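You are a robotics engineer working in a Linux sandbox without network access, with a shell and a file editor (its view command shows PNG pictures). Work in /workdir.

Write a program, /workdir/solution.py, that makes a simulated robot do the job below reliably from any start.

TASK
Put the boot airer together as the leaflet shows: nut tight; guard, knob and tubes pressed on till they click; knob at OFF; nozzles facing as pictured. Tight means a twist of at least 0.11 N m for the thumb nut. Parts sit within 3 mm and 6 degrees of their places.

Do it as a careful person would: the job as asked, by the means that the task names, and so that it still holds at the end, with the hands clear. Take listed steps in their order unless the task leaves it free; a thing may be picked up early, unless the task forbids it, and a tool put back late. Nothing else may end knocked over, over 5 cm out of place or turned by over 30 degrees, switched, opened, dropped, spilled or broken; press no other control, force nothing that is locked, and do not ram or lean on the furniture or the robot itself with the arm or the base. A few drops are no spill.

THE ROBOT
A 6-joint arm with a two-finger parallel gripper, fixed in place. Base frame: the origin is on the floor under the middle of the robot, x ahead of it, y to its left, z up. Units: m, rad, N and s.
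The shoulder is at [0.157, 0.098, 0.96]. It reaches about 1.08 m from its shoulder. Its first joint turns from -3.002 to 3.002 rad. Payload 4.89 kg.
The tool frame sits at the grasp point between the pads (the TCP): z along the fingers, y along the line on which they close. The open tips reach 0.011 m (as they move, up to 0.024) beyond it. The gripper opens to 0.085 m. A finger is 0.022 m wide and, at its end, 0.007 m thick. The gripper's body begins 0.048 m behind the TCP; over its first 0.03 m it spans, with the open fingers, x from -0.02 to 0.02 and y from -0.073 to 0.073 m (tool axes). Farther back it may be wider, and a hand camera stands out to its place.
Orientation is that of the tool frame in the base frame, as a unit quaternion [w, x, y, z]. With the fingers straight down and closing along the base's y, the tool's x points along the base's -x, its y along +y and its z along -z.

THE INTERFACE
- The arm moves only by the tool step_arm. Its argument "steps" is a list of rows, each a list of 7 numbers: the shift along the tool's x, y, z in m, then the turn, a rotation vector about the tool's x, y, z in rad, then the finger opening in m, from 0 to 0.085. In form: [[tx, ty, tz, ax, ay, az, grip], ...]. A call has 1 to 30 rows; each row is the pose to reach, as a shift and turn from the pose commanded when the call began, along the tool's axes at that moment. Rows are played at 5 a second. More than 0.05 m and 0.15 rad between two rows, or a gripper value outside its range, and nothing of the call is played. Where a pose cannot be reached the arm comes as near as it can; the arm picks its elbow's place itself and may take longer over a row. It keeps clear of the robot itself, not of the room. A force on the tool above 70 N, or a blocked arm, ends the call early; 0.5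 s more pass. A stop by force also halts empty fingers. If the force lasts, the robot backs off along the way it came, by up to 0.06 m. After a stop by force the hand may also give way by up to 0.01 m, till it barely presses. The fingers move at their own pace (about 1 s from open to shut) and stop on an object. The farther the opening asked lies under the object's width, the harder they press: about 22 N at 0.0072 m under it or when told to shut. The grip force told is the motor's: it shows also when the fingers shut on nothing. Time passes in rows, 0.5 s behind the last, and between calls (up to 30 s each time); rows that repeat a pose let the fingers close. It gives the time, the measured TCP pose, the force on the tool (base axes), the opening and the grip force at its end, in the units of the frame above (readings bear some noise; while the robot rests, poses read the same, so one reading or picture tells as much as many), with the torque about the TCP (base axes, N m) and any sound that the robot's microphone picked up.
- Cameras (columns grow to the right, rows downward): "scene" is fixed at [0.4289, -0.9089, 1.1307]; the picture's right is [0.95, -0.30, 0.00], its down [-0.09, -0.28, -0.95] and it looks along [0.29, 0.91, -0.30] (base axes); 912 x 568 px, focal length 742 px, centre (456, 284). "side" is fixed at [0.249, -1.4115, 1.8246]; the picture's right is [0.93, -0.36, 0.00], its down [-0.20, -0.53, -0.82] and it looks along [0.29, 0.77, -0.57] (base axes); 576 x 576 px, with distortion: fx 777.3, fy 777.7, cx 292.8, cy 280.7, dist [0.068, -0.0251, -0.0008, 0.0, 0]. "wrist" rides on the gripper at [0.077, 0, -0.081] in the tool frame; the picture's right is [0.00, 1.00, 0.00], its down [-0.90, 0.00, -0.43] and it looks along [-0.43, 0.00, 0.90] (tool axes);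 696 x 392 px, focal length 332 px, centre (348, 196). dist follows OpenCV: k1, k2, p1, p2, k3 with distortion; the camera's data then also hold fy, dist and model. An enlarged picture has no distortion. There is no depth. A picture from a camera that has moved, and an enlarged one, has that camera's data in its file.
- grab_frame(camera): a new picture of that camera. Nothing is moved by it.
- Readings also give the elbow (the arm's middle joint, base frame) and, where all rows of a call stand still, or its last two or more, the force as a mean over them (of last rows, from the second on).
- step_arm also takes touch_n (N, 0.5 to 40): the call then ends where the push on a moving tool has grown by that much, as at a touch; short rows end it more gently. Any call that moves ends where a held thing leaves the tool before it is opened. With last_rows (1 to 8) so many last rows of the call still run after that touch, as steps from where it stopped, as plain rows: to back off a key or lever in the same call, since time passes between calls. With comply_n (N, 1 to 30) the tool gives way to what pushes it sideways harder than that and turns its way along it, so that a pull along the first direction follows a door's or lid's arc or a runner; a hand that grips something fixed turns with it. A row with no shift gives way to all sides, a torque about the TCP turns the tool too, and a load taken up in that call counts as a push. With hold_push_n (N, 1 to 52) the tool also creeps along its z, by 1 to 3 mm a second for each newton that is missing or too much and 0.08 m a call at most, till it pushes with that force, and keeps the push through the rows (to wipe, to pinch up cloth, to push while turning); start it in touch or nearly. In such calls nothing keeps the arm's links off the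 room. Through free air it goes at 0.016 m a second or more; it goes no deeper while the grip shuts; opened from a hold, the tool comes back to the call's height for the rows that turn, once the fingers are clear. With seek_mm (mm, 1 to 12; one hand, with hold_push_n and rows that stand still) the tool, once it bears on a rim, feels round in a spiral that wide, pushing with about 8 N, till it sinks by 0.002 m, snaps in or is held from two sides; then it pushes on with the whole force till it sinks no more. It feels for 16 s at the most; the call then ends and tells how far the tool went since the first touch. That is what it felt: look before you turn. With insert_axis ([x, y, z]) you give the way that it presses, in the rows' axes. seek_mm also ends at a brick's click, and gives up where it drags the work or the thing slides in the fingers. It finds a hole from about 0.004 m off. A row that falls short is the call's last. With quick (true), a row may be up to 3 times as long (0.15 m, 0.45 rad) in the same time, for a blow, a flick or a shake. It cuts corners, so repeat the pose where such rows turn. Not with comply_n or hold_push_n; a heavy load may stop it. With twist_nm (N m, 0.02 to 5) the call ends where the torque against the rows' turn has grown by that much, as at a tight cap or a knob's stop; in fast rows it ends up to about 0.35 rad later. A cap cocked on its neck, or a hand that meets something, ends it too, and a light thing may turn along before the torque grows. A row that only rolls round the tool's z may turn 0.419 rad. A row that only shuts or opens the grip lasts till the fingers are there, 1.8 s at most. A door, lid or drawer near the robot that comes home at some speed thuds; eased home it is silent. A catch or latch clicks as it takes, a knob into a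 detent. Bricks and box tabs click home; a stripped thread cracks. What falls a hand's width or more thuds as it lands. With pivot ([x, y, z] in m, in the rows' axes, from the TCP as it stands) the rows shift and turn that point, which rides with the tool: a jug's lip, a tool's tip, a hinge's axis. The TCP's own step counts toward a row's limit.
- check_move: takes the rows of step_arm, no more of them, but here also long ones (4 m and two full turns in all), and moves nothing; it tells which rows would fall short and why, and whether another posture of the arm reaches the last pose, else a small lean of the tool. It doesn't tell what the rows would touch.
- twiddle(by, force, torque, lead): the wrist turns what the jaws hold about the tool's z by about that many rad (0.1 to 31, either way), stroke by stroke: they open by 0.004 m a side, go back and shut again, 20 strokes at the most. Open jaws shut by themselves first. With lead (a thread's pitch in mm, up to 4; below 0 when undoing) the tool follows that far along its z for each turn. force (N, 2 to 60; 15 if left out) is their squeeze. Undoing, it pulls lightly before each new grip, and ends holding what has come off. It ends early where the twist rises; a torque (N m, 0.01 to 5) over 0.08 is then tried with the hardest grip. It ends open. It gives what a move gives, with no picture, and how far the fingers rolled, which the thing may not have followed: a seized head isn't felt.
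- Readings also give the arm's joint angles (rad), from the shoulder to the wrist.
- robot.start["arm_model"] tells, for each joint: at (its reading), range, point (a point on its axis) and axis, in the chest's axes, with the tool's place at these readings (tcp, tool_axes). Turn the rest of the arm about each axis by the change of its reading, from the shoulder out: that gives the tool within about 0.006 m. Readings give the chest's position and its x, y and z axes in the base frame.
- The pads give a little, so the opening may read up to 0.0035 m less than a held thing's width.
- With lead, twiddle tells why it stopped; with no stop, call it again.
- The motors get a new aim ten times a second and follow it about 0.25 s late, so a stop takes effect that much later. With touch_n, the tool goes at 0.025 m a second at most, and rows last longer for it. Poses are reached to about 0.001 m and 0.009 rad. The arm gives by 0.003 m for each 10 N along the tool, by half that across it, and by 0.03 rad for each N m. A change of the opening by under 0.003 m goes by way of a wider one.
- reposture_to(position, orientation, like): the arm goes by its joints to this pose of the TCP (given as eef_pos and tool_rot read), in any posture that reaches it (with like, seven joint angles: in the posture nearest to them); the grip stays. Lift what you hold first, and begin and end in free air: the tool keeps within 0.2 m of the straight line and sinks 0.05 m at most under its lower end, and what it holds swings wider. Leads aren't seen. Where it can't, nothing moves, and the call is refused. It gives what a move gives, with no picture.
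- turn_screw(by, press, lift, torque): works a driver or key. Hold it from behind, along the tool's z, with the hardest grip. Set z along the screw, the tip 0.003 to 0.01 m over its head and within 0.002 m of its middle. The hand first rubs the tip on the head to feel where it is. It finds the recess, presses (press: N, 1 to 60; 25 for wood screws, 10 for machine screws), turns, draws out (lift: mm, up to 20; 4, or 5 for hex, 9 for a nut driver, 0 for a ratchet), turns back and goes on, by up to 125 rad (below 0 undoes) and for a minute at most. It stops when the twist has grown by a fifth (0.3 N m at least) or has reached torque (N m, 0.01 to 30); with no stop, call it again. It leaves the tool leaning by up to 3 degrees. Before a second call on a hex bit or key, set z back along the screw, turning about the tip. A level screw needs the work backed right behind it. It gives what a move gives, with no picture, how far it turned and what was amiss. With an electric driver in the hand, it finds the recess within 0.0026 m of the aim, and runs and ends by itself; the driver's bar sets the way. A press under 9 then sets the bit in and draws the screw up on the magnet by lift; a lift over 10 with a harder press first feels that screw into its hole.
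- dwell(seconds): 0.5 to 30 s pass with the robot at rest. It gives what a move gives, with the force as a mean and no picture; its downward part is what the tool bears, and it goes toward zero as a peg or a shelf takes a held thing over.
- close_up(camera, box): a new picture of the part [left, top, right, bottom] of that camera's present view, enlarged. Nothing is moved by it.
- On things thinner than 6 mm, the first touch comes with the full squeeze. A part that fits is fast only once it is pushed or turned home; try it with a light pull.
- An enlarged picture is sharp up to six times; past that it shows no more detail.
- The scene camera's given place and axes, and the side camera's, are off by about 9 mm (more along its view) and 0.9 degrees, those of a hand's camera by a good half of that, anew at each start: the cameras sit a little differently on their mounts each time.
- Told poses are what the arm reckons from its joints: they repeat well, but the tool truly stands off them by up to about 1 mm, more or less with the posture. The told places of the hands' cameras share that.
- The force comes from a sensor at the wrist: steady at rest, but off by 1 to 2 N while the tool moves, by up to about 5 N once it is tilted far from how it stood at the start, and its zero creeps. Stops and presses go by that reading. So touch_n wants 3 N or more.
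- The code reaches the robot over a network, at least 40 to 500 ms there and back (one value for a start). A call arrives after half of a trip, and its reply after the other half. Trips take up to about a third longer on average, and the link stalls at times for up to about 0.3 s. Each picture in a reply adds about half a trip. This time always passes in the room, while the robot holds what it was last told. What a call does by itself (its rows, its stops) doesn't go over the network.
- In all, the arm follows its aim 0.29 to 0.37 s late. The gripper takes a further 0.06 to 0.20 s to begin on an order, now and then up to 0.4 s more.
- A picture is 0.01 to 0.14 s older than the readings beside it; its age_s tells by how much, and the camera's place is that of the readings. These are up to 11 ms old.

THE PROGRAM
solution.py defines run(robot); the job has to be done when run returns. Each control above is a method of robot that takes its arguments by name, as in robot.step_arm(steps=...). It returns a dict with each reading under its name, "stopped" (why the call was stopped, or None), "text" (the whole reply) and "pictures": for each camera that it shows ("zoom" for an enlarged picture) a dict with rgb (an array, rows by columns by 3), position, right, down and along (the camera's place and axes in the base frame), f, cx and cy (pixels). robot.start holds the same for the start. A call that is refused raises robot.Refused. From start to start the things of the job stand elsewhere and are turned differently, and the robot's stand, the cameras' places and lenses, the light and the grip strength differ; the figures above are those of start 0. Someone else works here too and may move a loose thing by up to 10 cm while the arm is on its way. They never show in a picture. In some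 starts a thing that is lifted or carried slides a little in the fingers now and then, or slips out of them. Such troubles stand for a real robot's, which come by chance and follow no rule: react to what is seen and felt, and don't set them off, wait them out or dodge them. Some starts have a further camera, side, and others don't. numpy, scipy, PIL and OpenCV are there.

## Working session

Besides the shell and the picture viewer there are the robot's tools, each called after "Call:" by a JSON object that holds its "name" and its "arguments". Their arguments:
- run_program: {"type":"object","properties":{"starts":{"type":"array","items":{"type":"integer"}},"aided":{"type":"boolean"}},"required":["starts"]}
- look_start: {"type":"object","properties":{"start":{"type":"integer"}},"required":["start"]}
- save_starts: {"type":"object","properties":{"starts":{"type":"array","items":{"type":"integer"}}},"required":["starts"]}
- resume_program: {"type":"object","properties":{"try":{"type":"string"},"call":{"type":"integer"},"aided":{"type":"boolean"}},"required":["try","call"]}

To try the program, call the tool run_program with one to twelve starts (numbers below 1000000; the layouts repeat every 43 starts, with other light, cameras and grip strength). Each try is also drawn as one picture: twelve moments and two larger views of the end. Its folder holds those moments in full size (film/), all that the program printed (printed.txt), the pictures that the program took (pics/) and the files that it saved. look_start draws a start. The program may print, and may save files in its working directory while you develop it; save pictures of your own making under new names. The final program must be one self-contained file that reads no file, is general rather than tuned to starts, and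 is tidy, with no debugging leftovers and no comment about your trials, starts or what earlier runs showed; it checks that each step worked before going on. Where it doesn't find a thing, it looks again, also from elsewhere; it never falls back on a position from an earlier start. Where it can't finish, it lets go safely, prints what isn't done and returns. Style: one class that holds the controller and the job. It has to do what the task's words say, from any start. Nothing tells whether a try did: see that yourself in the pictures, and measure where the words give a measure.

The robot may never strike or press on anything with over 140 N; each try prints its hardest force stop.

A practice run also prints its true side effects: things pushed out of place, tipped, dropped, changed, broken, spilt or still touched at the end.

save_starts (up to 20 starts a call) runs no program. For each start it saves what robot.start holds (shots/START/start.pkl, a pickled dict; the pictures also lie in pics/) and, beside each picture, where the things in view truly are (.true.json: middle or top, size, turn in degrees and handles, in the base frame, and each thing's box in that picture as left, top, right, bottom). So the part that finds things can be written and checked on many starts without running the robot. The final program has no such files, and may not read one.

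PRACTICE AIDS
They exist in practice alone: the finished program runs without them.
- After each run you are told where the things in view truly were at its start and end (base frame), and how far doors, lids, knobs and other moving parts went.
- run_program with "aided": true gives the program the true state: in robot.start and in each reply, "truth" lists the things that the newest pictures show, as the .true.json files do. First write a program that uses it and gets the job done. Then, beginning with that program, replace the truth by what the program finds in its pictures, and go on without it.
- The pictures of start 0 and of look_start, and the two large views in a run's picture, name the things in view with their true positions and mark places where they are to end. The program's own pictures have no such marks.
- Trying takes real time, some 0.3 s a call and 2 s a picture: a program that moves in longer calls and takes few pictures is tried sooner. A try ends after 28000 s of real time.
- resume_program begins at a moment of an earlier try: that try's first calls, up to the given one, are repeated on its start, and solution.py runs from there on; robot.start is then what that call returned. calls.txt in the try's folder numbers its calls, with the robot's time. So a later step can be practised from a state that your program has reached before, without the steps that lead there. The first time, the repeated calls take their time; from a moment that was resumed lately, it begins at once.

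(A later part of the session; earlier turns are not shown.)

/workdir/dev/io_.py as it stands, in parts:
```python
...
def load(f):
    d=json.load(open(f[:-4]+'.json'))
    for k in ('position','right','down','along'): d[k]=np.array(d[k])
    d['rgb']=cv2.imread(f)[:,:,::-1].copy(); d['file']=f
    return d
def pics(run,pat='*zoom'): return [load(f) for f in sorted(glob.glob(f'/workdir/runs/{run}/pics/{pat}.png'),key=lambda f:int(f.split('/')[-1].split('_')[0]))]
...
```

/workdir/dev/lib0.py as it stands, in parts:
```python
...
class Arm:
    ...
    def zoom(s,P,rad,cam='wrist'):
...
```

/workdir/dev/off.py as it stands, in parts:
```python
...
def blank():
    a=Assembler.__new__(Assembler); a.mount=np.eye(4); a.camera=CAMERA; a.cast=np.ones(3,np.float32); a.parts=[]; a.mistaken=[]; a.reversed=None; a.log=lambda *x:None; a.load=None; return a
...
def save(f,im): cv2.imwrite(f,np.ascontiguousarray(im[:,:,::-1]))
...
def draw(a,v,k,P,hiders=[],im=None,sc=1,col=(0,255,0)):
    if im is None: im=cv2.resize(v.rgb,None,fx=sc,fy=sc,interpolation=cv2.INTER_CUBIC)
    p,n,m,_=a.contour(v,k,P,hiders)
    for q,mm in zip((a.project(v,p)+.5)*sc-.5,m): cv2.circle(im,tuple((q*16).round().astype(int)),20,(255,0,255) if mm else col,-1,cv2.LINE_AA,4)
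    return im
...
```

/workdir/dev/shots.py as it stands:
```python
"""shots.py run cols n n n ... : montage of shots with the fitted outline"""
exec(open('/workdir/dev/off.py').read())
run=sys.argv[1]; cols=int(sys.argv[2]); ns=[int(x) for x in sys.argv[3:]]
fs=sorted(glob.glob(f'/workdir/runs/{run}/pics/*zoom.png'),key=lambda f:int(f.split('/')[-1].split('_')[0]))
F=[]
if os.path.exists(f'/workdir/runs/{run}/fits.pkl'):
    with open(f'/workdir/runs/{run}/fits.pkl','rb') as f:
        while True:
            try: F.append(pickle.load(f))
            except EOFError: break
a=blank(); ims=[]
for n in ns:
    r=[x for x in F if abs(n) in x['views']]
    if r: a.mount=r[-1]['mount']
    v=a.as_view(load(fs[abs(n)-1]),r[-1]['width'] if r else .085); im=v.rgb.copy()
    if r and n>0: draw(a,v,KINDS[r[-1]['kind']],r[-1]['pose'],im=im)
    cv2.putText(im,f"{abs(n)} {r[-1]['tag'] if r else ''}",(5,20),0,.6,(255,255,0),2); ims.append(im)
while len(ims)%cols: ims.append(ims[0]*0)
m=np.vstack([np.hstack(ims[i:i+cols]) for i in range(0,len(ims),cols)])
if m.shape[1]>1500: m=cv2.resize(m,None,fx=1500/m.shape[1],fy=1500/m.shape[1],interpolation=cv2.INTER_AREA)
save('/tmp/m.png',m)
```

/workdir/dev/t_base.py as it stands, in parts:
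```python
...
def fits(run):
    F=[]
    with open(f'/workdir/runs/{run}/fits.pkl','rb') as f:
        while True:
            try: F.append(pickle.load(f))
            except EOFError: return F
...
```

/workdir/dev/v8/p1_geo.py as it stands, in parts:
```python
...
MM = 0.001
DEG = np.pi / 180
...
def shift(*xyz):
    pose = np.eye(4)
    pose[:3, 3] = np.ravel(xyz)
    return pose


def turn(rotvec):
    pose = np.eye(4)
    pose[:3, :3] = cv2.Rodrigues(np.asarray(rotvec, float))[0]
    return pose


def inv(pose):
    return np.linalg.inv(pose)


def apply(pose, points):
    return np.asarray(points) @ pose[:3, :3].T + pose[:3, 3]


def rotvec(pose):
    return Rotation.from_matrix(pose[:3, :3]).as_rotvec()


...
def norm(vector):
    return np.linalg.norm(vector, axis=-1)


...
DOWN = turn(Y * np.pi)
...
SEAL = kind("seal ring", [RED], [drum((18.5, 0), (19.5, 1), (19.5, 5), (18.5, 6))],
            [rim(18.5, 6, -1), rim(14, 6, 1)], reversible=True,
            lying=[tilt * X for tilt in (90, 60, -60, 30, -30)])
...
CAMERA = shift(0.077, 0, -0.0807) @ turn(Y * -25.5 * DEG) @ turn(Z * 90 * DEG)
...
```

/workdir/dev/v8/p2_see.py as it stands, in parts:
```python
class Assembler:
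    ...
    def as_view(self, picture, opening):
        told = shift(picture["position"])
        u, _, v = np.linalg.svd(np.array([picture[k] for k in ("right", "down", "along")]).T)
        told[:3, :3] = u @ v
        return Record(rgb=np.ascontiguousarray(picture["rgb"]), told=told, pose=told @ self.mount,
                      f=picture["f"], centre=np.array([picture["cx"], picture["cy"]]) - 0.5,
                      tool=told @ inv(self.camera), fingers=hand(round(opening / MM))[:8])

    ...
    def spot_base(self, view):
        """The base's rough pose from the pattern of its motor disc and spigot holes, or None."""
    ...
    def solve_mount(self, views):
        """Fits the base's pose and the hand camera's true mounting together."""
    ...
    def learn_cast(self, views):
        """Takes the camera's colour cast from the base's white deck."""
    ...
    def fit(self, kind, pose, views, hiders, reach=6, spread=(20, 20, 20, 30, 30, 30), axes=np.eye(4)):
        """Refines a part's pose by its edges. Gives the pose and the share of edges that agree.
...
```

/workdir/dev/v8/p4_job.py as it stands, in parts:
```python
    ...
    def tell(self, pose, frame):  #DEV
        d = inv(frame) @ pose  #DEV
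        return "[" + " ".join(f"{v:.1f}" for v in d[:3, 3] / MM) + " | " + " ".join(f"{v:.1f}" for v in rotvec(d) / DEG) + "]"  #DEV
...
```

View /workdir/runs/038_start31/film.png

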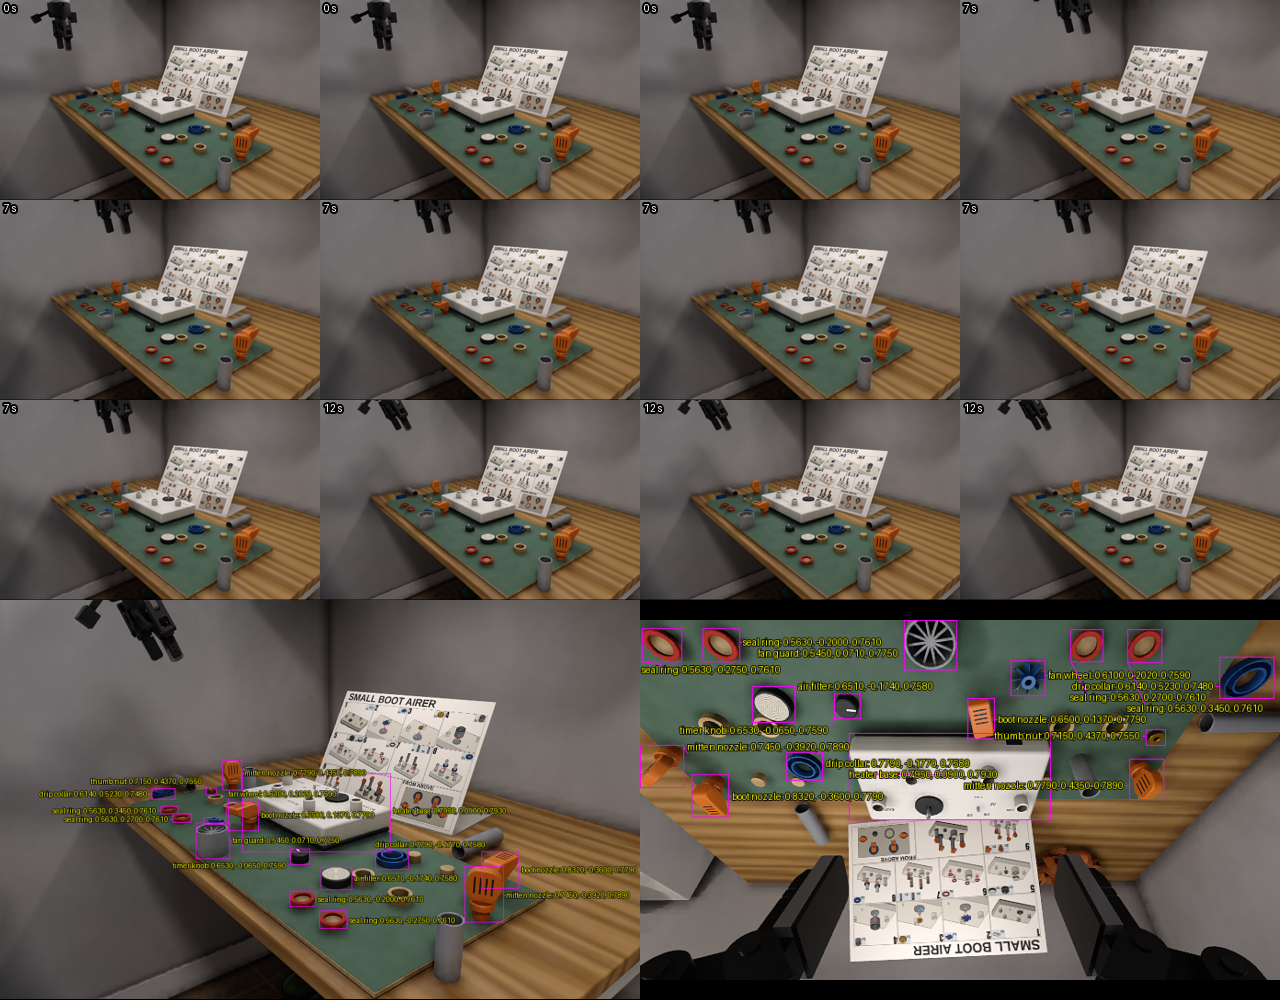

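```bash
cd /workdir; cat dev/rows.sh dev/io_.py; python3 - <<'E'
import cv2,numpy as np
ims=[cv2.imread(f'runs/038_start31/pics/{n:03d}_zoom.png') for n in (2,4,7,9)]
print([i.shape for i in ims])
cv2.imwrite('/tmp/m.png',np.vstack([np.hstack(ims[:2]),np.hstack(ims[2:])]))
E
grep -n -i "stopped" runs/038_start41/calls.txt | cut -c1-200 | sed -n 1,5p; head -5 runs/038_start41/calls.txt | cut -c1-200
```

```text
#!/bin/bash
# rows.sh cols "run n n n" "run n n n" ... -> /tmp/m.png
c=$1; shift; i=0; rm -f /tmp/row_*.png
for a in "$@"; do set -- $a; r=$1; shift; python3 /workdir/dev/shots.py $r $c "$@"; cp /tmp/m.png /tmp/row_$i.png; i=$((i+1)); done
python3 -c "
from PIL import Image
import numpy as np,glob
Image.fromarray(np.vstack([np.array(Image.open(f)) for f in sorted(glob.glob('/tmp/row_*.png'))])).save('/tmp/m.png')"
import json,glob,numpy as np,cv2,re
def load(f):
    d=json.load(open(f[:-4]+'.json'))
    for k in ('position','right','down','along'): d[k]=np.array(d[k])
    d['rgb']=cv2.imread(f)[:,:,::-1].copy(); d['file']=f
    return d
def pics(run,pat='*zoom'): return [load(f) for f in sorted(glob.glob(f'/workdir/runs/{run}/pics/{pat}.png'),key=lambda f:int(f.split('/')[-1].split('_')[0]))]
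def truth(i):
    T={}
    for f in glob.glob(f'/workdir/shots/{i}/pics/*.true.json'):
        for t in json.load(open(f))['things']: T[(t['name'],tuple(t['centre']))]=t
    return list(T.values())
[(392, 696, 3), (392, 696, 3), (392, 696, 3), (392, 696, 3)]
1 1.9 s step_arm
2 2.1 s close_up
3 6.3 s step_arm
4 6.6 s close_up
5 9.7 s step_arm
```

View /tmp/m.png

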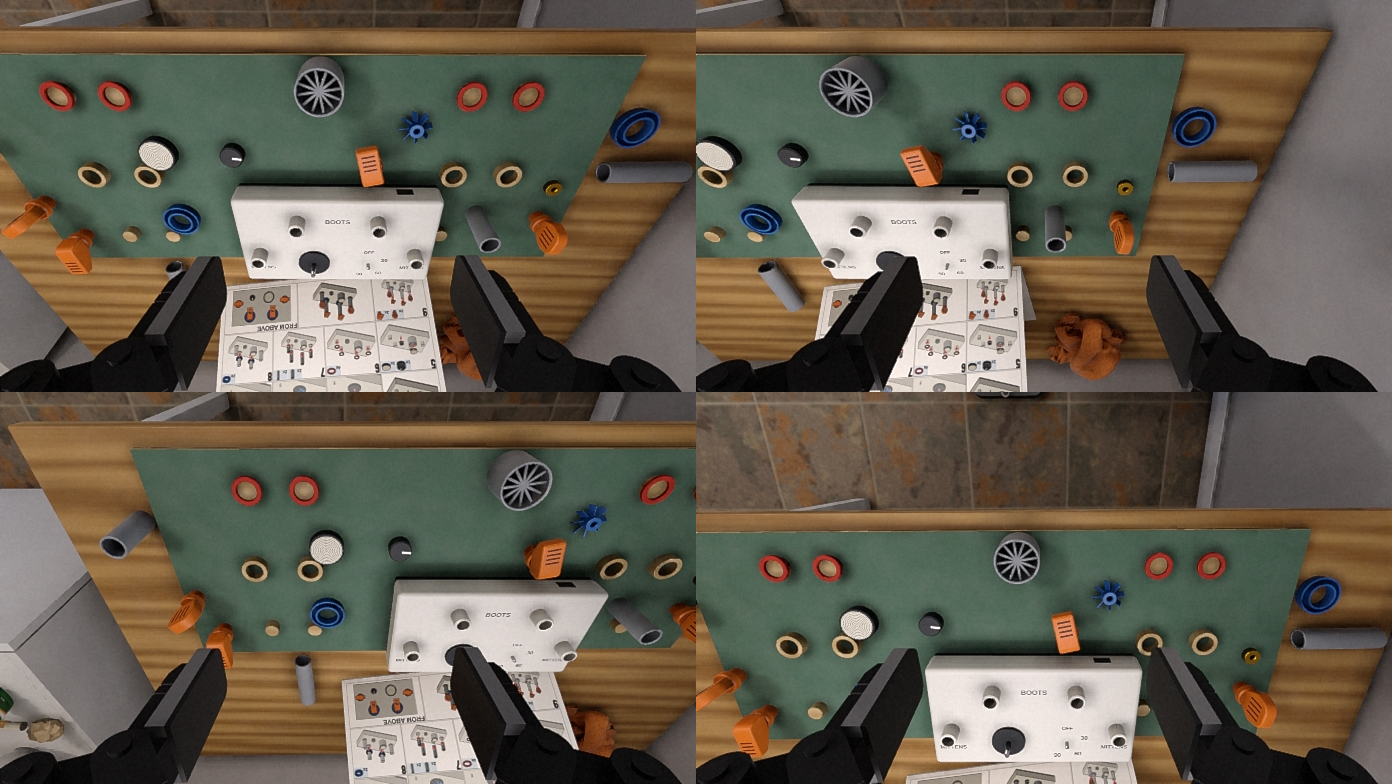

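```bash
cd /workdir; python3 - <<'E'
import cv2,numpy as np,glob
L={}
for d in sorted(glob.glob('runs/0[123]*_start*')):
    f=d+'/pics/002_zoom.png'
    im=cv2.imread(f) if glob.glob(f) else None
    if im is not None and im.shape[:2]==(392,696): L[int(d.split('start')[1])%43]=im
print(sorted(L))
ims=[cv2.putText(cv2.resize(L[k],(278,157),interpolation=cv2.INTER_AREA),str(k),(3,14),0,.5,(0,255,255)) for k in sorted(L)]
ims+=[ims[0]*0]*(-len(ims)%6)
cv2.imwrite('/tmp/m.png',np.vstack([np.hstack(ims[i:i+6]) for i in range(0,len(ims),6)]))
E
sed -n 150,175p runs/038_start41/calls.txt; cat dev/shots.py
```

```text
[0, 1, 2, 3, 4, 5, 6, 7, 8, 9, 10, 11, 12, 13, 14, 15, 16, 17, 18, 19, 20, 21, 22, 23, 24, 25, 26, 27, 28, 29, 30, 31, 32, 33, 34, 35, 36, 37, 38, 39, 40, 41]
150 442.0 s close_up
151 461.9 s step_arm
152 462.2 s close_up
153 464.2 s step_arm
154 464.4 s close_up
155 466.0 s step_arm
156 468.3 s step_arm
157 469.6 s step_arm
158 473.6 s step_arm
159 473.9 s close_up
160 476.7 s step_arm
161 477.0 s close_up
162 479.8 s step_arm
163 480.1 s close_up
164 483.0 s step_arm
165 483.2 s close_up
166 485.9 s step_arm
167 486.1 s close_up
168 488.9 s step_arm
169 489.1 s close_up
170 492.0 s step_arm
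171 492.4 s close_up
172 495.2 s step_arm
173 495.5 s close_up
174 498.5 s step_arm
175 498.8 s close_up
"""shots.py run cols n n n ... : montage of shots with the fitted outline"""
exec(open('/workdir/dev/off.py').read())
run=sys.argv[1]; cols=int(sys.argv[2]); ns=[int(x) for x in sys.argv[3:]]
fs=sorted(glob.glob(f'/workdir/runs/{run}/pics/*zoom.png'),key=lambda f:int(f.split('/')[-1].split('_')[0]))
F=[]
if os.path.exists(f'/workdir/runs/{run}/fits.pkl'):
    with open(f'/workdir/runs/{run}/fits.pkl','rb') as f:
        while True:
            try: F.append(pickle.load(f))
            except EOFError: break
a=blank(); ims=[]
for n in ns:
    r=[x for x in F if abs(n) in x['views']]
    if r: a.mount=r[-1]['mount']
    v=a.as_view(load(fs[abs(n)-1]),r[-1]['width'] if r else .085); im=v.rgb.copy()
    if r and n>0: draw(a,v,KINDS[r[-1]['kind']],r[-1]['pose'],im=im)
    cv2.putText(im,f"{abs(n)} {r[-1]['tag'] if r else ''}",(5,20),0,.6,(255,255,0),2); ims.append(im)
while len(ims)%cols: ims.append(ims[0]*0)
m=np.vstack([np.hstack(ims[i:i+cols]) for i in range(0,len(ims),cols)])
if m.shape[1]>1500: m=cv2.resize(m,None,fx=1500/m.shape[1],fy=1500/m.shape[1],interpolation=cv2.INTER_AREA)
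save('/tmp/m.png',m)
```

View /tmp/m.png

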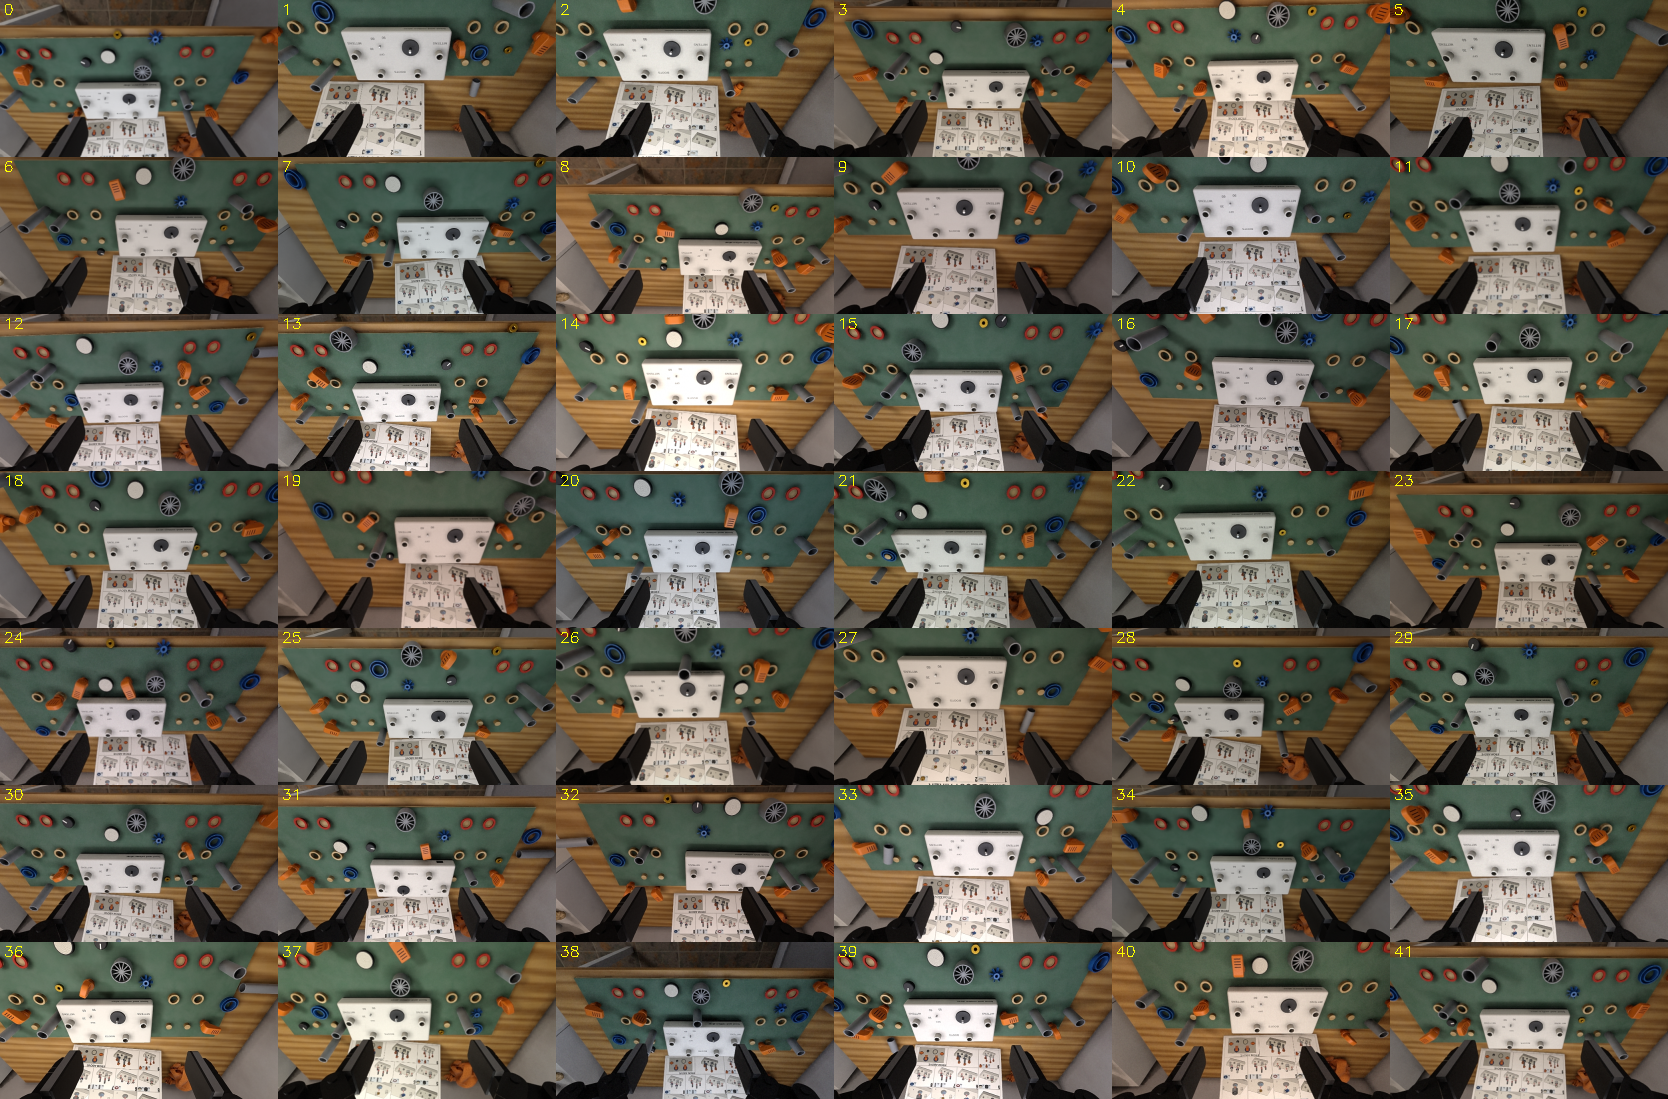

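```bash
cd /workdir; export OMP_NUM_THREADS=1; cat > /tmp/t4.py <<'E'
exec(open('/workdir/dev/off.py').read())
for run in ('038_start41','038_start39','038_start40','038_start33'):
    a=blank(); P=pics(run); V=[a.as_view(p,.085) for p in P[:16]]
    a.base=a.spot_base(V[0]); ok=a.solve_mount(V[:6]); b1=a.base; a.solve_mount(V); a.learn_cast(V); a.board=a.base
    print(run,ok,a.tell(b1,np.eye(4)),a.tell(a.base,np.eye(4)),a.tell(a.mount,np.eye(4)))
    j=json.load(open(f'/workdir/runs/{run}/pics/000_wrist.json')); print({k:j[k] for k in j if k not in('right','down')})
E
python3 /tmp/t4.py; ls runs/038_start41/pics/*zoom.png | sed 's/.*\///; s/_zoom.png//' | awk '{printf "%d:%s ", NR, $1}' | cut -c1-900; ls runs/038_start41
```

```text
038_start41 True [776.5 85.2 749.8 | -0.0 -0.1 0.0] [776.4 85.2 749.8 | 0.0 -0.1 -0.0] [-0.4 9.2 8.5 | -0.1 -0.1 -0.1]
{'position': [0.3728, 0.2551, 1.1801], 'along': [0.4333, 0.0003, -0.9012], 'f': 332.4, 'cx': 348.0, 'cy': 196.0, 'age_s': 0.027}
038_start39 True [725.7 36.5 749.2 | 0.1 -0.0 0.0] [725.7 36.4 749.3 | 0.1 -0.0 0.0] [8.8 -0.0 -2.8 | -0.1 0.2 -0.1]
{'position': [0.5326, 0.0712, 1.1381], 'along': [0.4293, 0.0012, -0.9031], 'f': 332.4, 'cx': 348.0, 'cy': 196.0, 'age_s': 0.029}
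038_start40 True [675.9 184.5 749.5 | -0.1 -0.0 0.1] [675.9 184.6 749.5 | -0.0 -0.0 0.0] [-2.3 -0.8 -2.1 | -0.1 0.4 0.1]
{'position': [0.4996, 0.2114, 1.1388], 'along': [0.4304, -0.0002, -0.9026], 'f': 332.4, 'cx': 348.0, 'cy': 196.0, 'age_s': 0.039}
038_start33 True [682.4 94.7 750.4 | -0.0 0.0 -0.1] [682.4 94.8 750.4 | 0.0 -0.0 -0.1] [-5.2 0.2 -7.6 | -0.5 -0.3 -0.3]
{'position': [0.5312, -0.2052, 1.1497], 'along': [0.4301, -0.0002, -0.9028], 'f': 332.4, 'cx': 348.0, 'cy': 196.0, 'age_s': 0.048}
1:002 2:005 3:007 4:010 5:012 6:015 7:017 8:020 9:022 10:025 11:027 12:030 13:032 14:035 15:037 16:040 17:043 18:045 19:053 20:060 21:063 22:065 23:073 24:081 25:092 26:094 27:096 28:103 29:109 30:111 31:114 32:116 33:122 34:130 35:132 36:134 37:141 38:147 39:150 40:152 41:157 42:159 43:161 44:164 45:166 46:168 47:170 48:172 49:174 50:176 51:179 52:181 53:186 54:188 55:190 56:192 57:194 58:197 59:199 60:201 61:203 62:205 63:208 64:210 65:218 66:224 67:225 68:228 69:230 70:236 71:238 72:240 73:243 74:245 75:247 76:249 77:251 78:253 79:255 80:258 81:260 82:265 83:267 84:269 85:271 86:273 87:275 88:277 89:280 90:282 91:284 92:286 93:288 94:294 95:296 96:298 97:300 98:302 99:304 100:306 101:308 102:310 103:312 104:316 105:318 106:324 107:326 108:328 109:330 110:332 111:334 112:336 113:338 114:341 115:343 116:346 117:348 118:359 119:361 120:363 121:365 122:367 123:369 124:371 125:373 126:375 
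calls.txt
film
film.png
pics
printed.txt
solution.py
```

```bash
cd /workdir; export OMP_NUM_THREADS=1; cat > /tmp/t4.py <<'E'
exec(open('/workdir/dev/off.py').read())
run='038_start41'
a=blank(); P=pics(run); V=[a.as_view(p,.085) for p in P[:16]]
a.base=a.spot_base(V[0]); a.solve_mount(V[:6]); a.solve_mount(V); a.learn_cast(V); a.board=a.base; a.leaflet=[]
ims=[]
for n,p in enumerate(P,1):
    if n<17 or p['f']<400: continue
    v=a.as_view(p,.0195)
    for y in (-310,-235,235,310):
        S=a.board@shift(-.212,y*MM,.008)
        if norm(v.tool[:2,3]-S[:2,3])<.02 and v.tool[2,3]<.85:
            pose,q=a.fit(SEAL,S,[v],[],4,(8,8,.01,.1,.1,1)); pose,q=a.fit(SEAL,pose,[v],[],2,(8,8,.01,.1,.1,1)); p2,q2=a.fit(SEAL,pose,[v],[],2.5,(8,8,8,.1,.1,1))
            print(n,y,'tool',a.tell(v.tool@DOWN,S),'fit',a.tell(pose,S)[:14],round(q,2),a.tell(p2,S)[:15],round(q2,2)); ims.append(draw(a,v,SEAL,pose))
ims=[cv2.resize(i,(464,261)) for i in ims[:9]]
save('/tmp/m.png',np.vstack([np.hstack(ims[i:i+3]) for i in (0,3,6)]))
E
python3 /tmp/t4.py
```

```text
40 -310 tool [-0.5 12.4 69.4 | -0.0 0.0 -0.0] fit [-0.3 -0.1 -0. 0.99 [-0.2 -0.1 -0.2 0.99
52 -310 tool [13.9 8.7 70.6 | -0.2 -0.2 -59.9] fit [-0.1 -0.2 0.0 1.0 [-0.1 -0.2 -0.0 1.0
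64 235 tool [-10.1 -3.6 69.7 | -0.1 0.1 90.1] fit [-0.0 -0.3 -0. 0.84 [-0.0 -0.2 -0.2 0.84
69 310 tool [-10.2 -3.0 69.3 | 0.1 0.0 90.0] fit [-0.1 -0.4 -0. 0.84 [-0.1 -0.3 -0.4 0.84
81 -310 tool [8.5 13.5 69.8 | 0.1 0.1 -29.9] fit [0.4 -0.5 -0.0 0.98 [0.3 -0.4 0.1 | 0.98
93 -235 tool [-5.8 9.2 70.0 | -0.0 0.1 30.1] fit [-0.1 -0.3 -0. 1.0 [-0.1 -0.3 -0.1 1.0
105 310 tool [7.8 12.7 70.0 | -0.0 0.0 -29.6] fit [-0.2 0.5 -0.0 0.97 [-0.1 0.4 -0.3  0.96
117 310 tool [17.0 3.6 70.5 | 0.2 -0.1 -90.0] fit [0.4 0.5 -0.0  0.96 [0.4 0.4 -0.1 | 0.96
129 -310 tool [-9.0 2.5 69.3 | -0.0 -0.2 59.8] fit [0.5 -1.0 -0.0 1.0 [0.5 -0.9 -0.3  1.0
141 -310 tool [8.4 12.1 70.1 | 0.0 -0.1 -30.1] fit [0.3 -0.6 -0.0 0.97 [0.3 -0.7 -0.1  0.98
153 -235 tool [15.8 3.2 69.7 | -0.2 0.0 -89.9] fit [0.0 0.2 -0.0  1.0 [-0.0 0.1 -0.3  1.0
162 -310 tool [0.5 11.4 69.9 | -0.1 -0.3 -0.1] fit [0.2 -0.7 -0.0 0.99 [0.3 -0.7 -0.3  0.99
174 -310 tool [-9.5 -4.5 70.1 | 0.1 0.0 90.2] fit [0.5 -1.1 -0.0 0.99 [0.5 -1.0 -0.3  0.99
```

View /tmp/m.png

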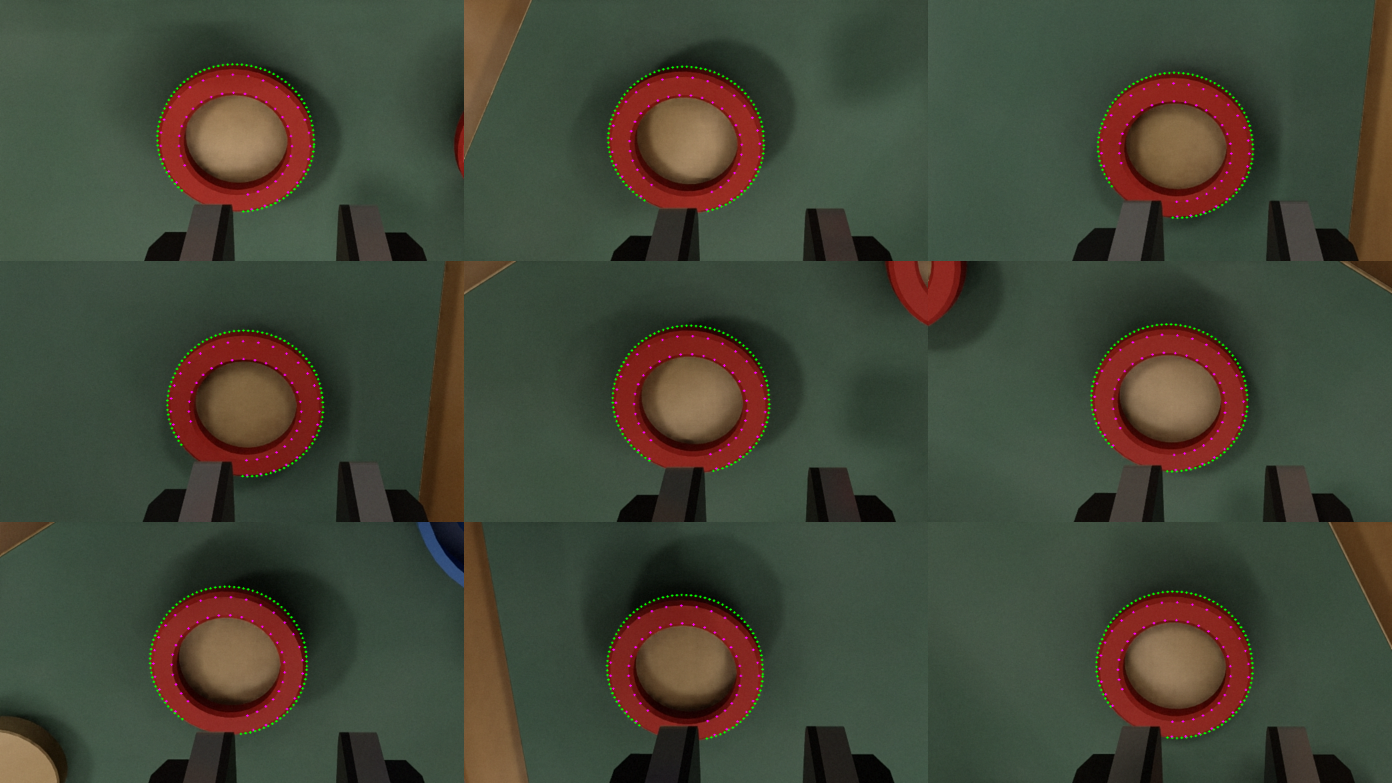

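```bash
cd /workdir; export OMP_NUM_THREADS=1; cat > /tmp/t5.py <<'E'
__name__='x'
exec(open('/workdir/dev/t_base.py').read())
D={}
for d in sorted(glob.glob('/workdir/runs/0[23]*_start*')):
    run=d.split('/')[-1]
    if run[:3] not in ('021','022','027','028','030','037') or not os.path.exists(d+'/fits.pkl'): continue
    fs=sorted(glob.glob(d+'/pics/*zoom.json'),key=lambda f:int(f.split('/')[-1].split('_')[0]))
    rows=[]
    for r in fits(run):
        if 'bias' not in r or r['views'][-1]>len(fs): continue
        j=json.load(open(fs[r['views'][-1]-1])); told=shift(j['position']); u,_,v=np.linalg.svd(np.array([j[k] for k in('right','down','along')]).T); told[:3,:3]=u@v
        T=told@inv(CAMERA); b=r['bias']; read=shift(r['tool'][:3,3]-b[:3]); read[:3,:3]=turn(-b[3:])[:3,:3]@r['tool'][:3,:3] if len(b)>3 else r['tool'][:3,:3]
        rows.append((T,read))
    if len(rows)<20: continue
    D[run]=rows
    A=np.vstack([np.c_[T[:3,:3],np.eye(3)] for T,_ in rows]); y=np.concatenate([T[:3,3]-R[:3,3] for T,R in rows])/MM
    x=np.linalg.lstsq(np.vstack([A,.05*np.eye(6)]),np.r_[y,np.zeros(6)],rcond=None)[0]
    yr=np.concatenate([rotvec(T@inv(R)) for T,R in rows])/DEG; xr=np.linalg.lstsq(np.vstack([A,.05*np.eye(6)]),np.r_[yr,np.zeros(6)],rcond=None)[0]
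    print(run[:3],run[9:],'d',*x[:3].round(1),'b',*x[3:].round(1),'res',(y-A@x).std().round(2),'| rot',*xr[:3].round(1),'b',*xr[3:].round(1),(yr-A@xr).std().round(2))
pickle.dump(D,open('/tmp/D.pkl','wb'))
E
python3 /tmp/t5.py | sed 's/-0.0 /0 /g; s/ 0.0 / 0 /g; s/ 0.0 / 0 /g'
```

```text
021 43 d -0.1 -0.1 -1.0 b -0.7 0.6 -0.9 res 0.21 | rot 0 0 0 b 0.1 0 0.05
021 44 d -0.1 0.2 -0.9 b -0.1 -0.8 -0.8 res 0.2 | rot 0 0 0 b 0 0.1 0.06
021 48 d -0.1 0 -0.5 b 0.6 1.0 -0.8 res 0.21 | rot 0 0 -0.2 b 0 0.1 -0.1 0.05
021 51 d -0.1 0 -1.0 b -0.3 1.2 -1.2 res 0.22 | rot 0 0 0 b 0 0 0 0.05
021 52 d -0.1 0.1 -1.0 b -0.3 1.1 -1.1 res 0.2 | rot 0 0 0.1 b 0 0.1 0.05
021 53 d -0.1 -0.1 -0.8 b -0.7 -0.5 -0.8 res 0.18 | rot 0 0 0 b 0 0 -0.1 0.05
021 56 d -0.1 -0.1 -1.0 b 0.4 -1.1 -1.0 res 0.21 | rot 0 0.0 b -0.1 0 -0.1 0.05
021 61 d -0.1 0 -1.0 b -0.8 0.3 -0.8 res 0.2 | rot 0 0 0 b 0 -0.1 0 0.05
021 62 d -0.1 0.1 -0.9 b 0.6 -0.2 -0.8 res 0.19 | rot 0 -0.2 b 0 0.1 -0.1 0.06
022 20 d 0 -0.1 -0.3 b 0.7 -0.9 -0.5 res 0.2 | rot 0 0 0.1 b 0 0.0 0.05
022 21 d -0.2 0.1 -0.6 b -0.8 0.6 -0.6 res 0.19 | rot 0 -0.1 b 0 0.1 0 0.05
022 22 d -1.2 0 1.2 b 0 -0.9 -0.8 res 0.2 | rot 0 0.1 b 0 0.1 0.05
022 23 d -0.1 0 -0.8 b 0.4 -0.5 -0.5 res 0.19 | rot 0 0.0 b 0.1 0 0.06
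022 24 d -0.1 0 -0.8 b 0.7 -0.8 -1.0 res 0.2 | rot 0 0 0.1 b 0 0 0.1 0.05
022 25 d -0.2 -0.1 -1.3 b 0.4 0.9 -1.3 res 0.2 | rot 0 0 0 b 0.1 0 0.05
022 26 d 0 -1.3 b 0.7 0.6 -1.2 res 0.2 | rot 0 0 0.1 b 0.1 0 0.1 0.06
022 27 d -0.1 -0.1 -0.8 b 0.7 -0.3 -0.6 res 0.18 | rot 0 0 0 b 0 -0.1 0.05
022 28 d -0.1 0 -1.2 b 1.0 -0.5 -1.3 res 0.18 | rot 0 -0.1 b 0 0 -0.1 0.05
022 29 d 0 -0.8 b -0.3 0.8 -0.8 res 0.18 | rot 0 0 0 b 0 0 0.05
022 49 d -0.2 -0.1 -0.6 b -0.7 0.6 -0.7 res 0.22 | rot 0 0 0 b 0.1 0 0.06
022 51 d -0.1 0 -0.7 b -0.4 1.1 -0.9 res 0.22 | rot 0 0 0 b 0 0 0 0.06
027 22 d -1.1 0.1 1.5 b 0.1 -1.0 -0.5 res 0.19 | rot 0 0 b 0 0 0.06
027 24 d -0.1 0 -0.5 b 0.6 -0.8 -0.7 res 0.2 | rot 0 0 0 b 0 0 0 0.05
027 27 d 0 -0.1 -0.8 b 0.8 -0.3 -0.6 res 0.17 | rot 0 0 0.1 b 0 0 0.05
027 29 d -0.1 0 -0.9 b -0.4 0.8 -0.9 res 0.17 | rot 0 0 0 b 0 0.1 0 0.05
027 63 d 0 -0.6 b 0.5 -0.6 -0.7 res 0.2 | rot 0 -0.1 b 0.1 0 -0.1 0.05
027 64 d -0.1 -0.1 -0.7 b -0.9 -0.8 -0.8 res 0.2 | rot 0 0 b -0.1 0 -0.1 0.05
027 66 d -0.1 -0.1 -0.9 b 1.0 0.4 -1.0 res 0.21 | rot 0 0 0 b 0 0 0 0.05
027 68 d 0 0.1 -1.0 b -0.6 0.3 -0.9 res 0.22 | rot 0 0 0.2 b 0.1 0 0.2 0.06
027 69 d 0 0.1 -0.4 b 1.0 0.5 -0.6 res 0.2 | rot 0 0 -0.2 b 0 0.1 -0.2 0.05
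027 71 d -0.1 0 -0.8 b 0.4 0.7 -0.6 res 0.18 | rot 0 0 0.1 b 0 0 0.1 0.05
027 86 d -0.1 0 -0.8 b 0.8 0.5 -0.8 res 0.21 | rot 0 0 0 b 0 0 0 0.06
027 88 d -0.1 0.1 -0.9 b -0.4 -1.0 -0.9 res 0.19 | rot 0 -0.1 b -0.1 0 0 0.05
028 104 d -0.1 0 -1.0 b -1.0 0.5 -1.1 res 0.19 | rot 0 0 0 b 0 -0.1 0.05
028 22 d -1.0 -0.1 1.1 b 0.1 -0.9 -0.9 res 0.18 | rot 0 0 0 b 0 0 0.05
028 65 d -0.1 0 -0.7 b 0.3 1.1 -0.8 res 0.18 | rot 0 0 b 0.1 0 0.05
028 67 d -0.1 -0.1 -0.9 b 1.0 0.4 -0.9 res 0.21 | rot 0 -0.1 b 0.1 0 -0.1 0.06
028 70 d -0.1 -0.1 -0.9 b 0.9 -0.3 -0.5 res 0.19 | rot 0 0 0 b 0.1 -0.2 0 0.05
028 72 d -0.1 -0.1 -0.6 b -0.3 -0.7 -0.4 res 0.18 | rot 0 0 -0.1 b 0 0 -0.1 0.05
028 87 d -0.1 0 -0.8 b 0.4 1.1 -0.8 res 0.16 | rot 0 0 0 b 0 -0.1 0 0.05
028 89 d -0.1 -0.1 -1.1 b 0.9 -0.4 -1.1 res 0.16 | rot 0 0 0.1 b 0 -0.1 0.1 0.05
028 91 d -0.1 0 -0.8 b 1.0 0.6 -0.9 res 0.2 | rot 0 0 -0.1 b -0.1 0 0.06
028 92 d -0.2 0 -0.9 b -0.8 0.1 -0.7 res 0.19 | rot 0 0 0 b 0 0.0 0.05
028 93 d -0.1 0 -0.8 b 0.3 0.7 -0.6 res 0.18 | rot 0 0 0 b 0 0 0.05
028 98 d -0.1 0 -0.9 b -0.8 0.7 -1.0 res 0.19 | rot 0 0.0 b 0 0.0 0.06
030 100 d -0.1 0 -0.8 b 0.6 0.8 -0.9 res 0.2 | rot 0 0 0 b 0 0.0 0.05
030 101 d -0.1 -0.2 -0.2 b 0.8 0.7 -0.2 res 0.18 | rot 0 0.0 b -0.1 -0.1 -0.1 0.06
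030 102 d -0.1 0.1 -0.9 b 0.9 0.8 -0.9 res 0.17 | rot 0 0 0 b 0 0.1 0.06
030 103 d 0 -0.1 -0.8 b 0.7 -0.8 -1.1 res 0.2 | rot 0 0 0 b 0 0.1 -0.1 0.05
030 105 d -0.1 0.1 -0.9 b 1.1 -0.4 -1.0 res 0.17 | rot 0 0 0 b 0 0 0.05
030 106 d -0.1 -0.2 -0.8 b 0.5 -0.6 -0.7 res 0.17 | rot 0 0.0 b 0 0 0.06
030 107 d -0.1 0.1 -0.9 b 0.5 -0.8 -0.8 res 0.17 | rot 0 0 b 0 0 0 0.05
030 94 d -0.1 0 -0.8 b -0.7 0.4 -0.6 res 0.19 | rot 0 0 0 b 0 -0.1 0 0.05
030 95 d -0.1 0 -0.8 b -0.9 -0.2 -0.8 res 0.18 | rot 0 0 0 b 0 0 0.05
030 96 d -0.1 0.2 -0.8 b 1.0 -0.5 -0.9 res 0.19 | rot 0 0 0 b 0.1 0 0.1 0.05
030 97 d -0.1 0 -0.7 b 0.2 1.0 -0.6 res 0.17 | rot 0 0 0.1 b 0.1 0 0.1 0.05
030 99 d -0.1 -0.1 -0.8 b 0.5 1.1 -0.9 res 0.18 | rot 0 0 0 b 0.1 0 0.05
037 110 d -0.1 0 -0.9 b 0 -0.8 -0.7 res 0.18 | rot 0 0 0 b 0 0.1 0 0.05
037 111 d -0.1 0 -0.8 b 0.4 -0.7 -0.6 res 0.18 | rot 0 0 b 0 0 0.05
037 113 d -0.1 0 -0.8 b 0.7 -0.5 -0.7 res 0.19 | rot 0 0 0 b 0 0 0.05
037 115 d -0.1 0.1 -0.8 b -1.1 0.1 -0.9 res 0.19 | rot 0 0.0 b -0.1 0 0 0.05
037 130 d -0.1 0 -0.9 b 0.5 -0.7 -0.7 res 0.17 | rot 0 0 b -0.1 -0.1 0 0.05
037 133 d -0.4 0 -0.3 b -0.3 -1.0 -1.0 res 0.18 | rot 0 0 0 b -0.1 -0.1 0 0.05
037 135 d -0.1 0 -0.7 b 0.8 0.4 -0.7 res 0.2 | rot 0 0 0 b 0.1 0 0 0.05
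037 137 d -0.1 0 -0.8 b -0.6 -0.5 -0.6 res 0.19 | rot 0 0 0 b -0.1 0 0.06
037 139 d -0.1 0.1 -1.1 b -0.8 0.4 -1.0 res 0.17 | rot 0 0 -0.1 b 0 -0.1 0.06
037 141 d -0.1 0 -0.7 b 0.4 -0.6 -0.7 res 0.18 | rot 0 0.0 b 0.1 0.1 0 0.05
037 143 d -0.1 0 -0.9 b 0.5 -0.6 -0.9 res 0.19 | rot 0 0 0 b 0 0.1 0 0.05
```

Call:
{"name": "save_starts", "arguments": {"starts": [41,22,31,1000,1001,1002,1003,1004,1005,1006,1007,1008,1009,1010,1011,1012,1013,1014,1015,1016]}}

```text
shots/41: start.pkl, pics/000_scene.true.json, pics/000_wrist.true.json, pics/000_side.true.json
shots/22: start.pkl, pics/000_scene.true.json, pics/000_wrist.true.json, pics/000_side.true.json
shots/31: start.pkl, pics/000_scene.true.json, pics/000_wrist.true.json, pics/000_side.true.json
shots/1000: start.pkl, pics/000_scene.true.json, pics/000_wrist.true.json, pics/000_side.true.json
shots/1001: start.pkl, pics/000_scene.true.json, pics/000_wrist.true.json, pics/000_side.true.json
shots/1002: start.pkl, pics/000_scene.true.json, pics/000_wrist.true.json, pics/000_side.true.json
shots/1003: start.pkl, pics/000_scene.true.json, pics/000_wrist.true.json, pics/000_side.true.json
shots/1004: start.pkl, pics/000_scene.true.json, pics/000_wrist.true.json, pics/000_side.true.json
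shots/1005: start.pkl, pics/000_scene.true.json, pics/000_wrist.true.json, pics/000_side.true.json
shots/1006: start.pkl, pics/000_scene.true.json, pics/000_wrist.true.json, pics/000_side.true.json
shots/1007: start.pkl, pics/000_scene.true.json, pics/000_wrist.true.json, pics/000_side.true.json
shots/1008: start.pkl, pics/000_scene.true.json, pics/000_wrist.true.json, pics/000_side.true.json
shots/1009: start.pkl, pics/000_scene.true.json, pics/000_wrist.true.json, pics/000_side.true.json
shots/1010: start.pkl, pics/000_scene.true.json, pics/000_wrist.true.json, pics/000_side.true.json
shots/1011: start.pkl, pics/000_scene.true.json, pics/000_wrist.true.json, pics/000_side.true.json
shots/1012: start.pkl, pics/000_scene.true.json, pics/000_wrist.true.json, pics/000_side.true.json
shots/1013: start.pkl, pics/000_scene.true.json, pics/000_wrist.true.json, pics/000_side.true.json
shots/1014: start.pkl, pics/000_scene.true.json, pics/000_wrist.true.json, pics/000_side.true.json
shots/1015: start.pkl, pics/000_scene.true.json, pics/000_wrist.true.json, pics/000_side.true.json
shots/1016: start.pkl, pics/000_scene.true.json, pics/000_wrist.true.json, pics/000_side.true.json
```

```bash
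cd /workdir; export OMP_NUM_THREADS=1; cat > /tmp/t6.py <<'E'
exec(open('/workdir/dev/off.py').read())
out=[]
for d in sorted(glob.glob('/workdir/shots/*'),key=lambda d:int(d.split('/')[-1])):
    s=pickle.load(open(d+'/start.pkl','rb')); w,*q=s['tool_rot']; T=shift(s['eef_pos'])@turn(Rotation.from_quat([*q,w]).as_rotvec())
    e=(apply(inv(T),s['pictures']['wrist']['position'])-CAMERA[:3,3])/MM
    out.append(f"{d.split('/')[-1]}:{e[0]:.1f},{e[1]:.1f},{e[2]:.1f}")
    if d.endswith('/41') or d.endswith('/22'): print(list(s),list(s['pictures']['wrist'])); print([l[:300] for l in s['text'].split('\n') if 'wrist' in l])
print('  '.join(out))
E
python3 /tmp/t6.py
```

```text
['stopped', 'text', 'clock', 'eef_pos', 'tool_rot', 'contact_force', 'ft_torque', 'gripper_width', 'grip_force', 'joint angles', 'elbow', 'chest position', 'chest axes', 'pictures', 'arm_model'] ['position', 'right', 'down', 'along', 'f', 'cx', 'cy', 'age_s', 'rgb']
[]
['stopped', 'text', 'clock', 'eef_pos', 'tool_rot', 'contact_force', 'ft_torque', 'gripper_width', 'grip_force', 'joint angles', 'elbow', 'chest position', 'chest axes', 'pictures', 'arm_model'] ['position', 'right', 'down', 'along', 'f', 'cx', 'cy', 'age_s', 'rgb']
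[]
0:-1.1,-0.6,0.3  1:0.5,0.2,-0.2  2:-0.4,-0.4,0.0  3:0.9,0.2,-0.2  4:-0.4,0.5,-0.4  5:0.2,1.0,0.1  6:-0.0,-1.1,0.1  7:1.0,-0.5,0.3  8:1.0,-0.4,0.0  9:0.1,1.1,0.1  10:0.1,0.6,-0.4  11:0.9,0.4,0.1  12:-1.0,-0.5,-0.1  13:-0.0,-1.1,0.3  14:0.4,-0.7,-0.3  15:0.5,-0.2,-0.1  16:-0.5,-0.9,0.1  17:0.2,1.0,0.0  18:0.8,0.2,-0.3  19:-0.9,0.6,-0.1  22:-1.2,-1.0,1.8  31:-1.4,0.0,0.0  41:1.9,0.0,1.7  50:-1.7,-1.0,2.1  65:-0.4,0.8,0.0  86:-0.8,0.3,-0.1  87:-0.2,1.1,0.2  88:0.4,-0.9,-0.3  89:-1.1,-0.4,-0.3  91:-1.4,0.7,0.0  92:0.7,0.0,-0.6  93:-0.2,0.9,-0.2  94:0.6,0.4,0.1  95:0.8,-0.3,-0.4  96:-0.7,-0.7,0.1  97:-0.5,0.9,-0.2  98:0.6,1.2,0.0  99:-0.8,0.7,0.3  100:-0.6,0.8,0.0  101:-0.7,1.2,0.1  102:-1.1,0.9,0.1  103:-1.0,-1.0,0.2  1000:0.9,0.6,-0.1  1001:1.1,0.1,-0.1  1002:0.9,0.0,0.1  1003:-0.0,0.8,-0.0  1004:-0.7,-0.1,-0.4  1005:0.0,-0.8,-0.1  1006:-1.1,0.4,-0.2  1007:-0.9,0.2,-0.1  1008:0.8,0.5,0.1  1009:-0.3,-0.6,-0.1  1010:-0.8,-1.1,0.1  1011:0.4,-0.7,-0.3  1012:-1.1,0.2,0.1  1013:-0.3,1.1,0.2  1014:-1.1,0.3,-0.1  1015:0.4,0.8,0.0  1016:1.0,-0.9,0.1
```

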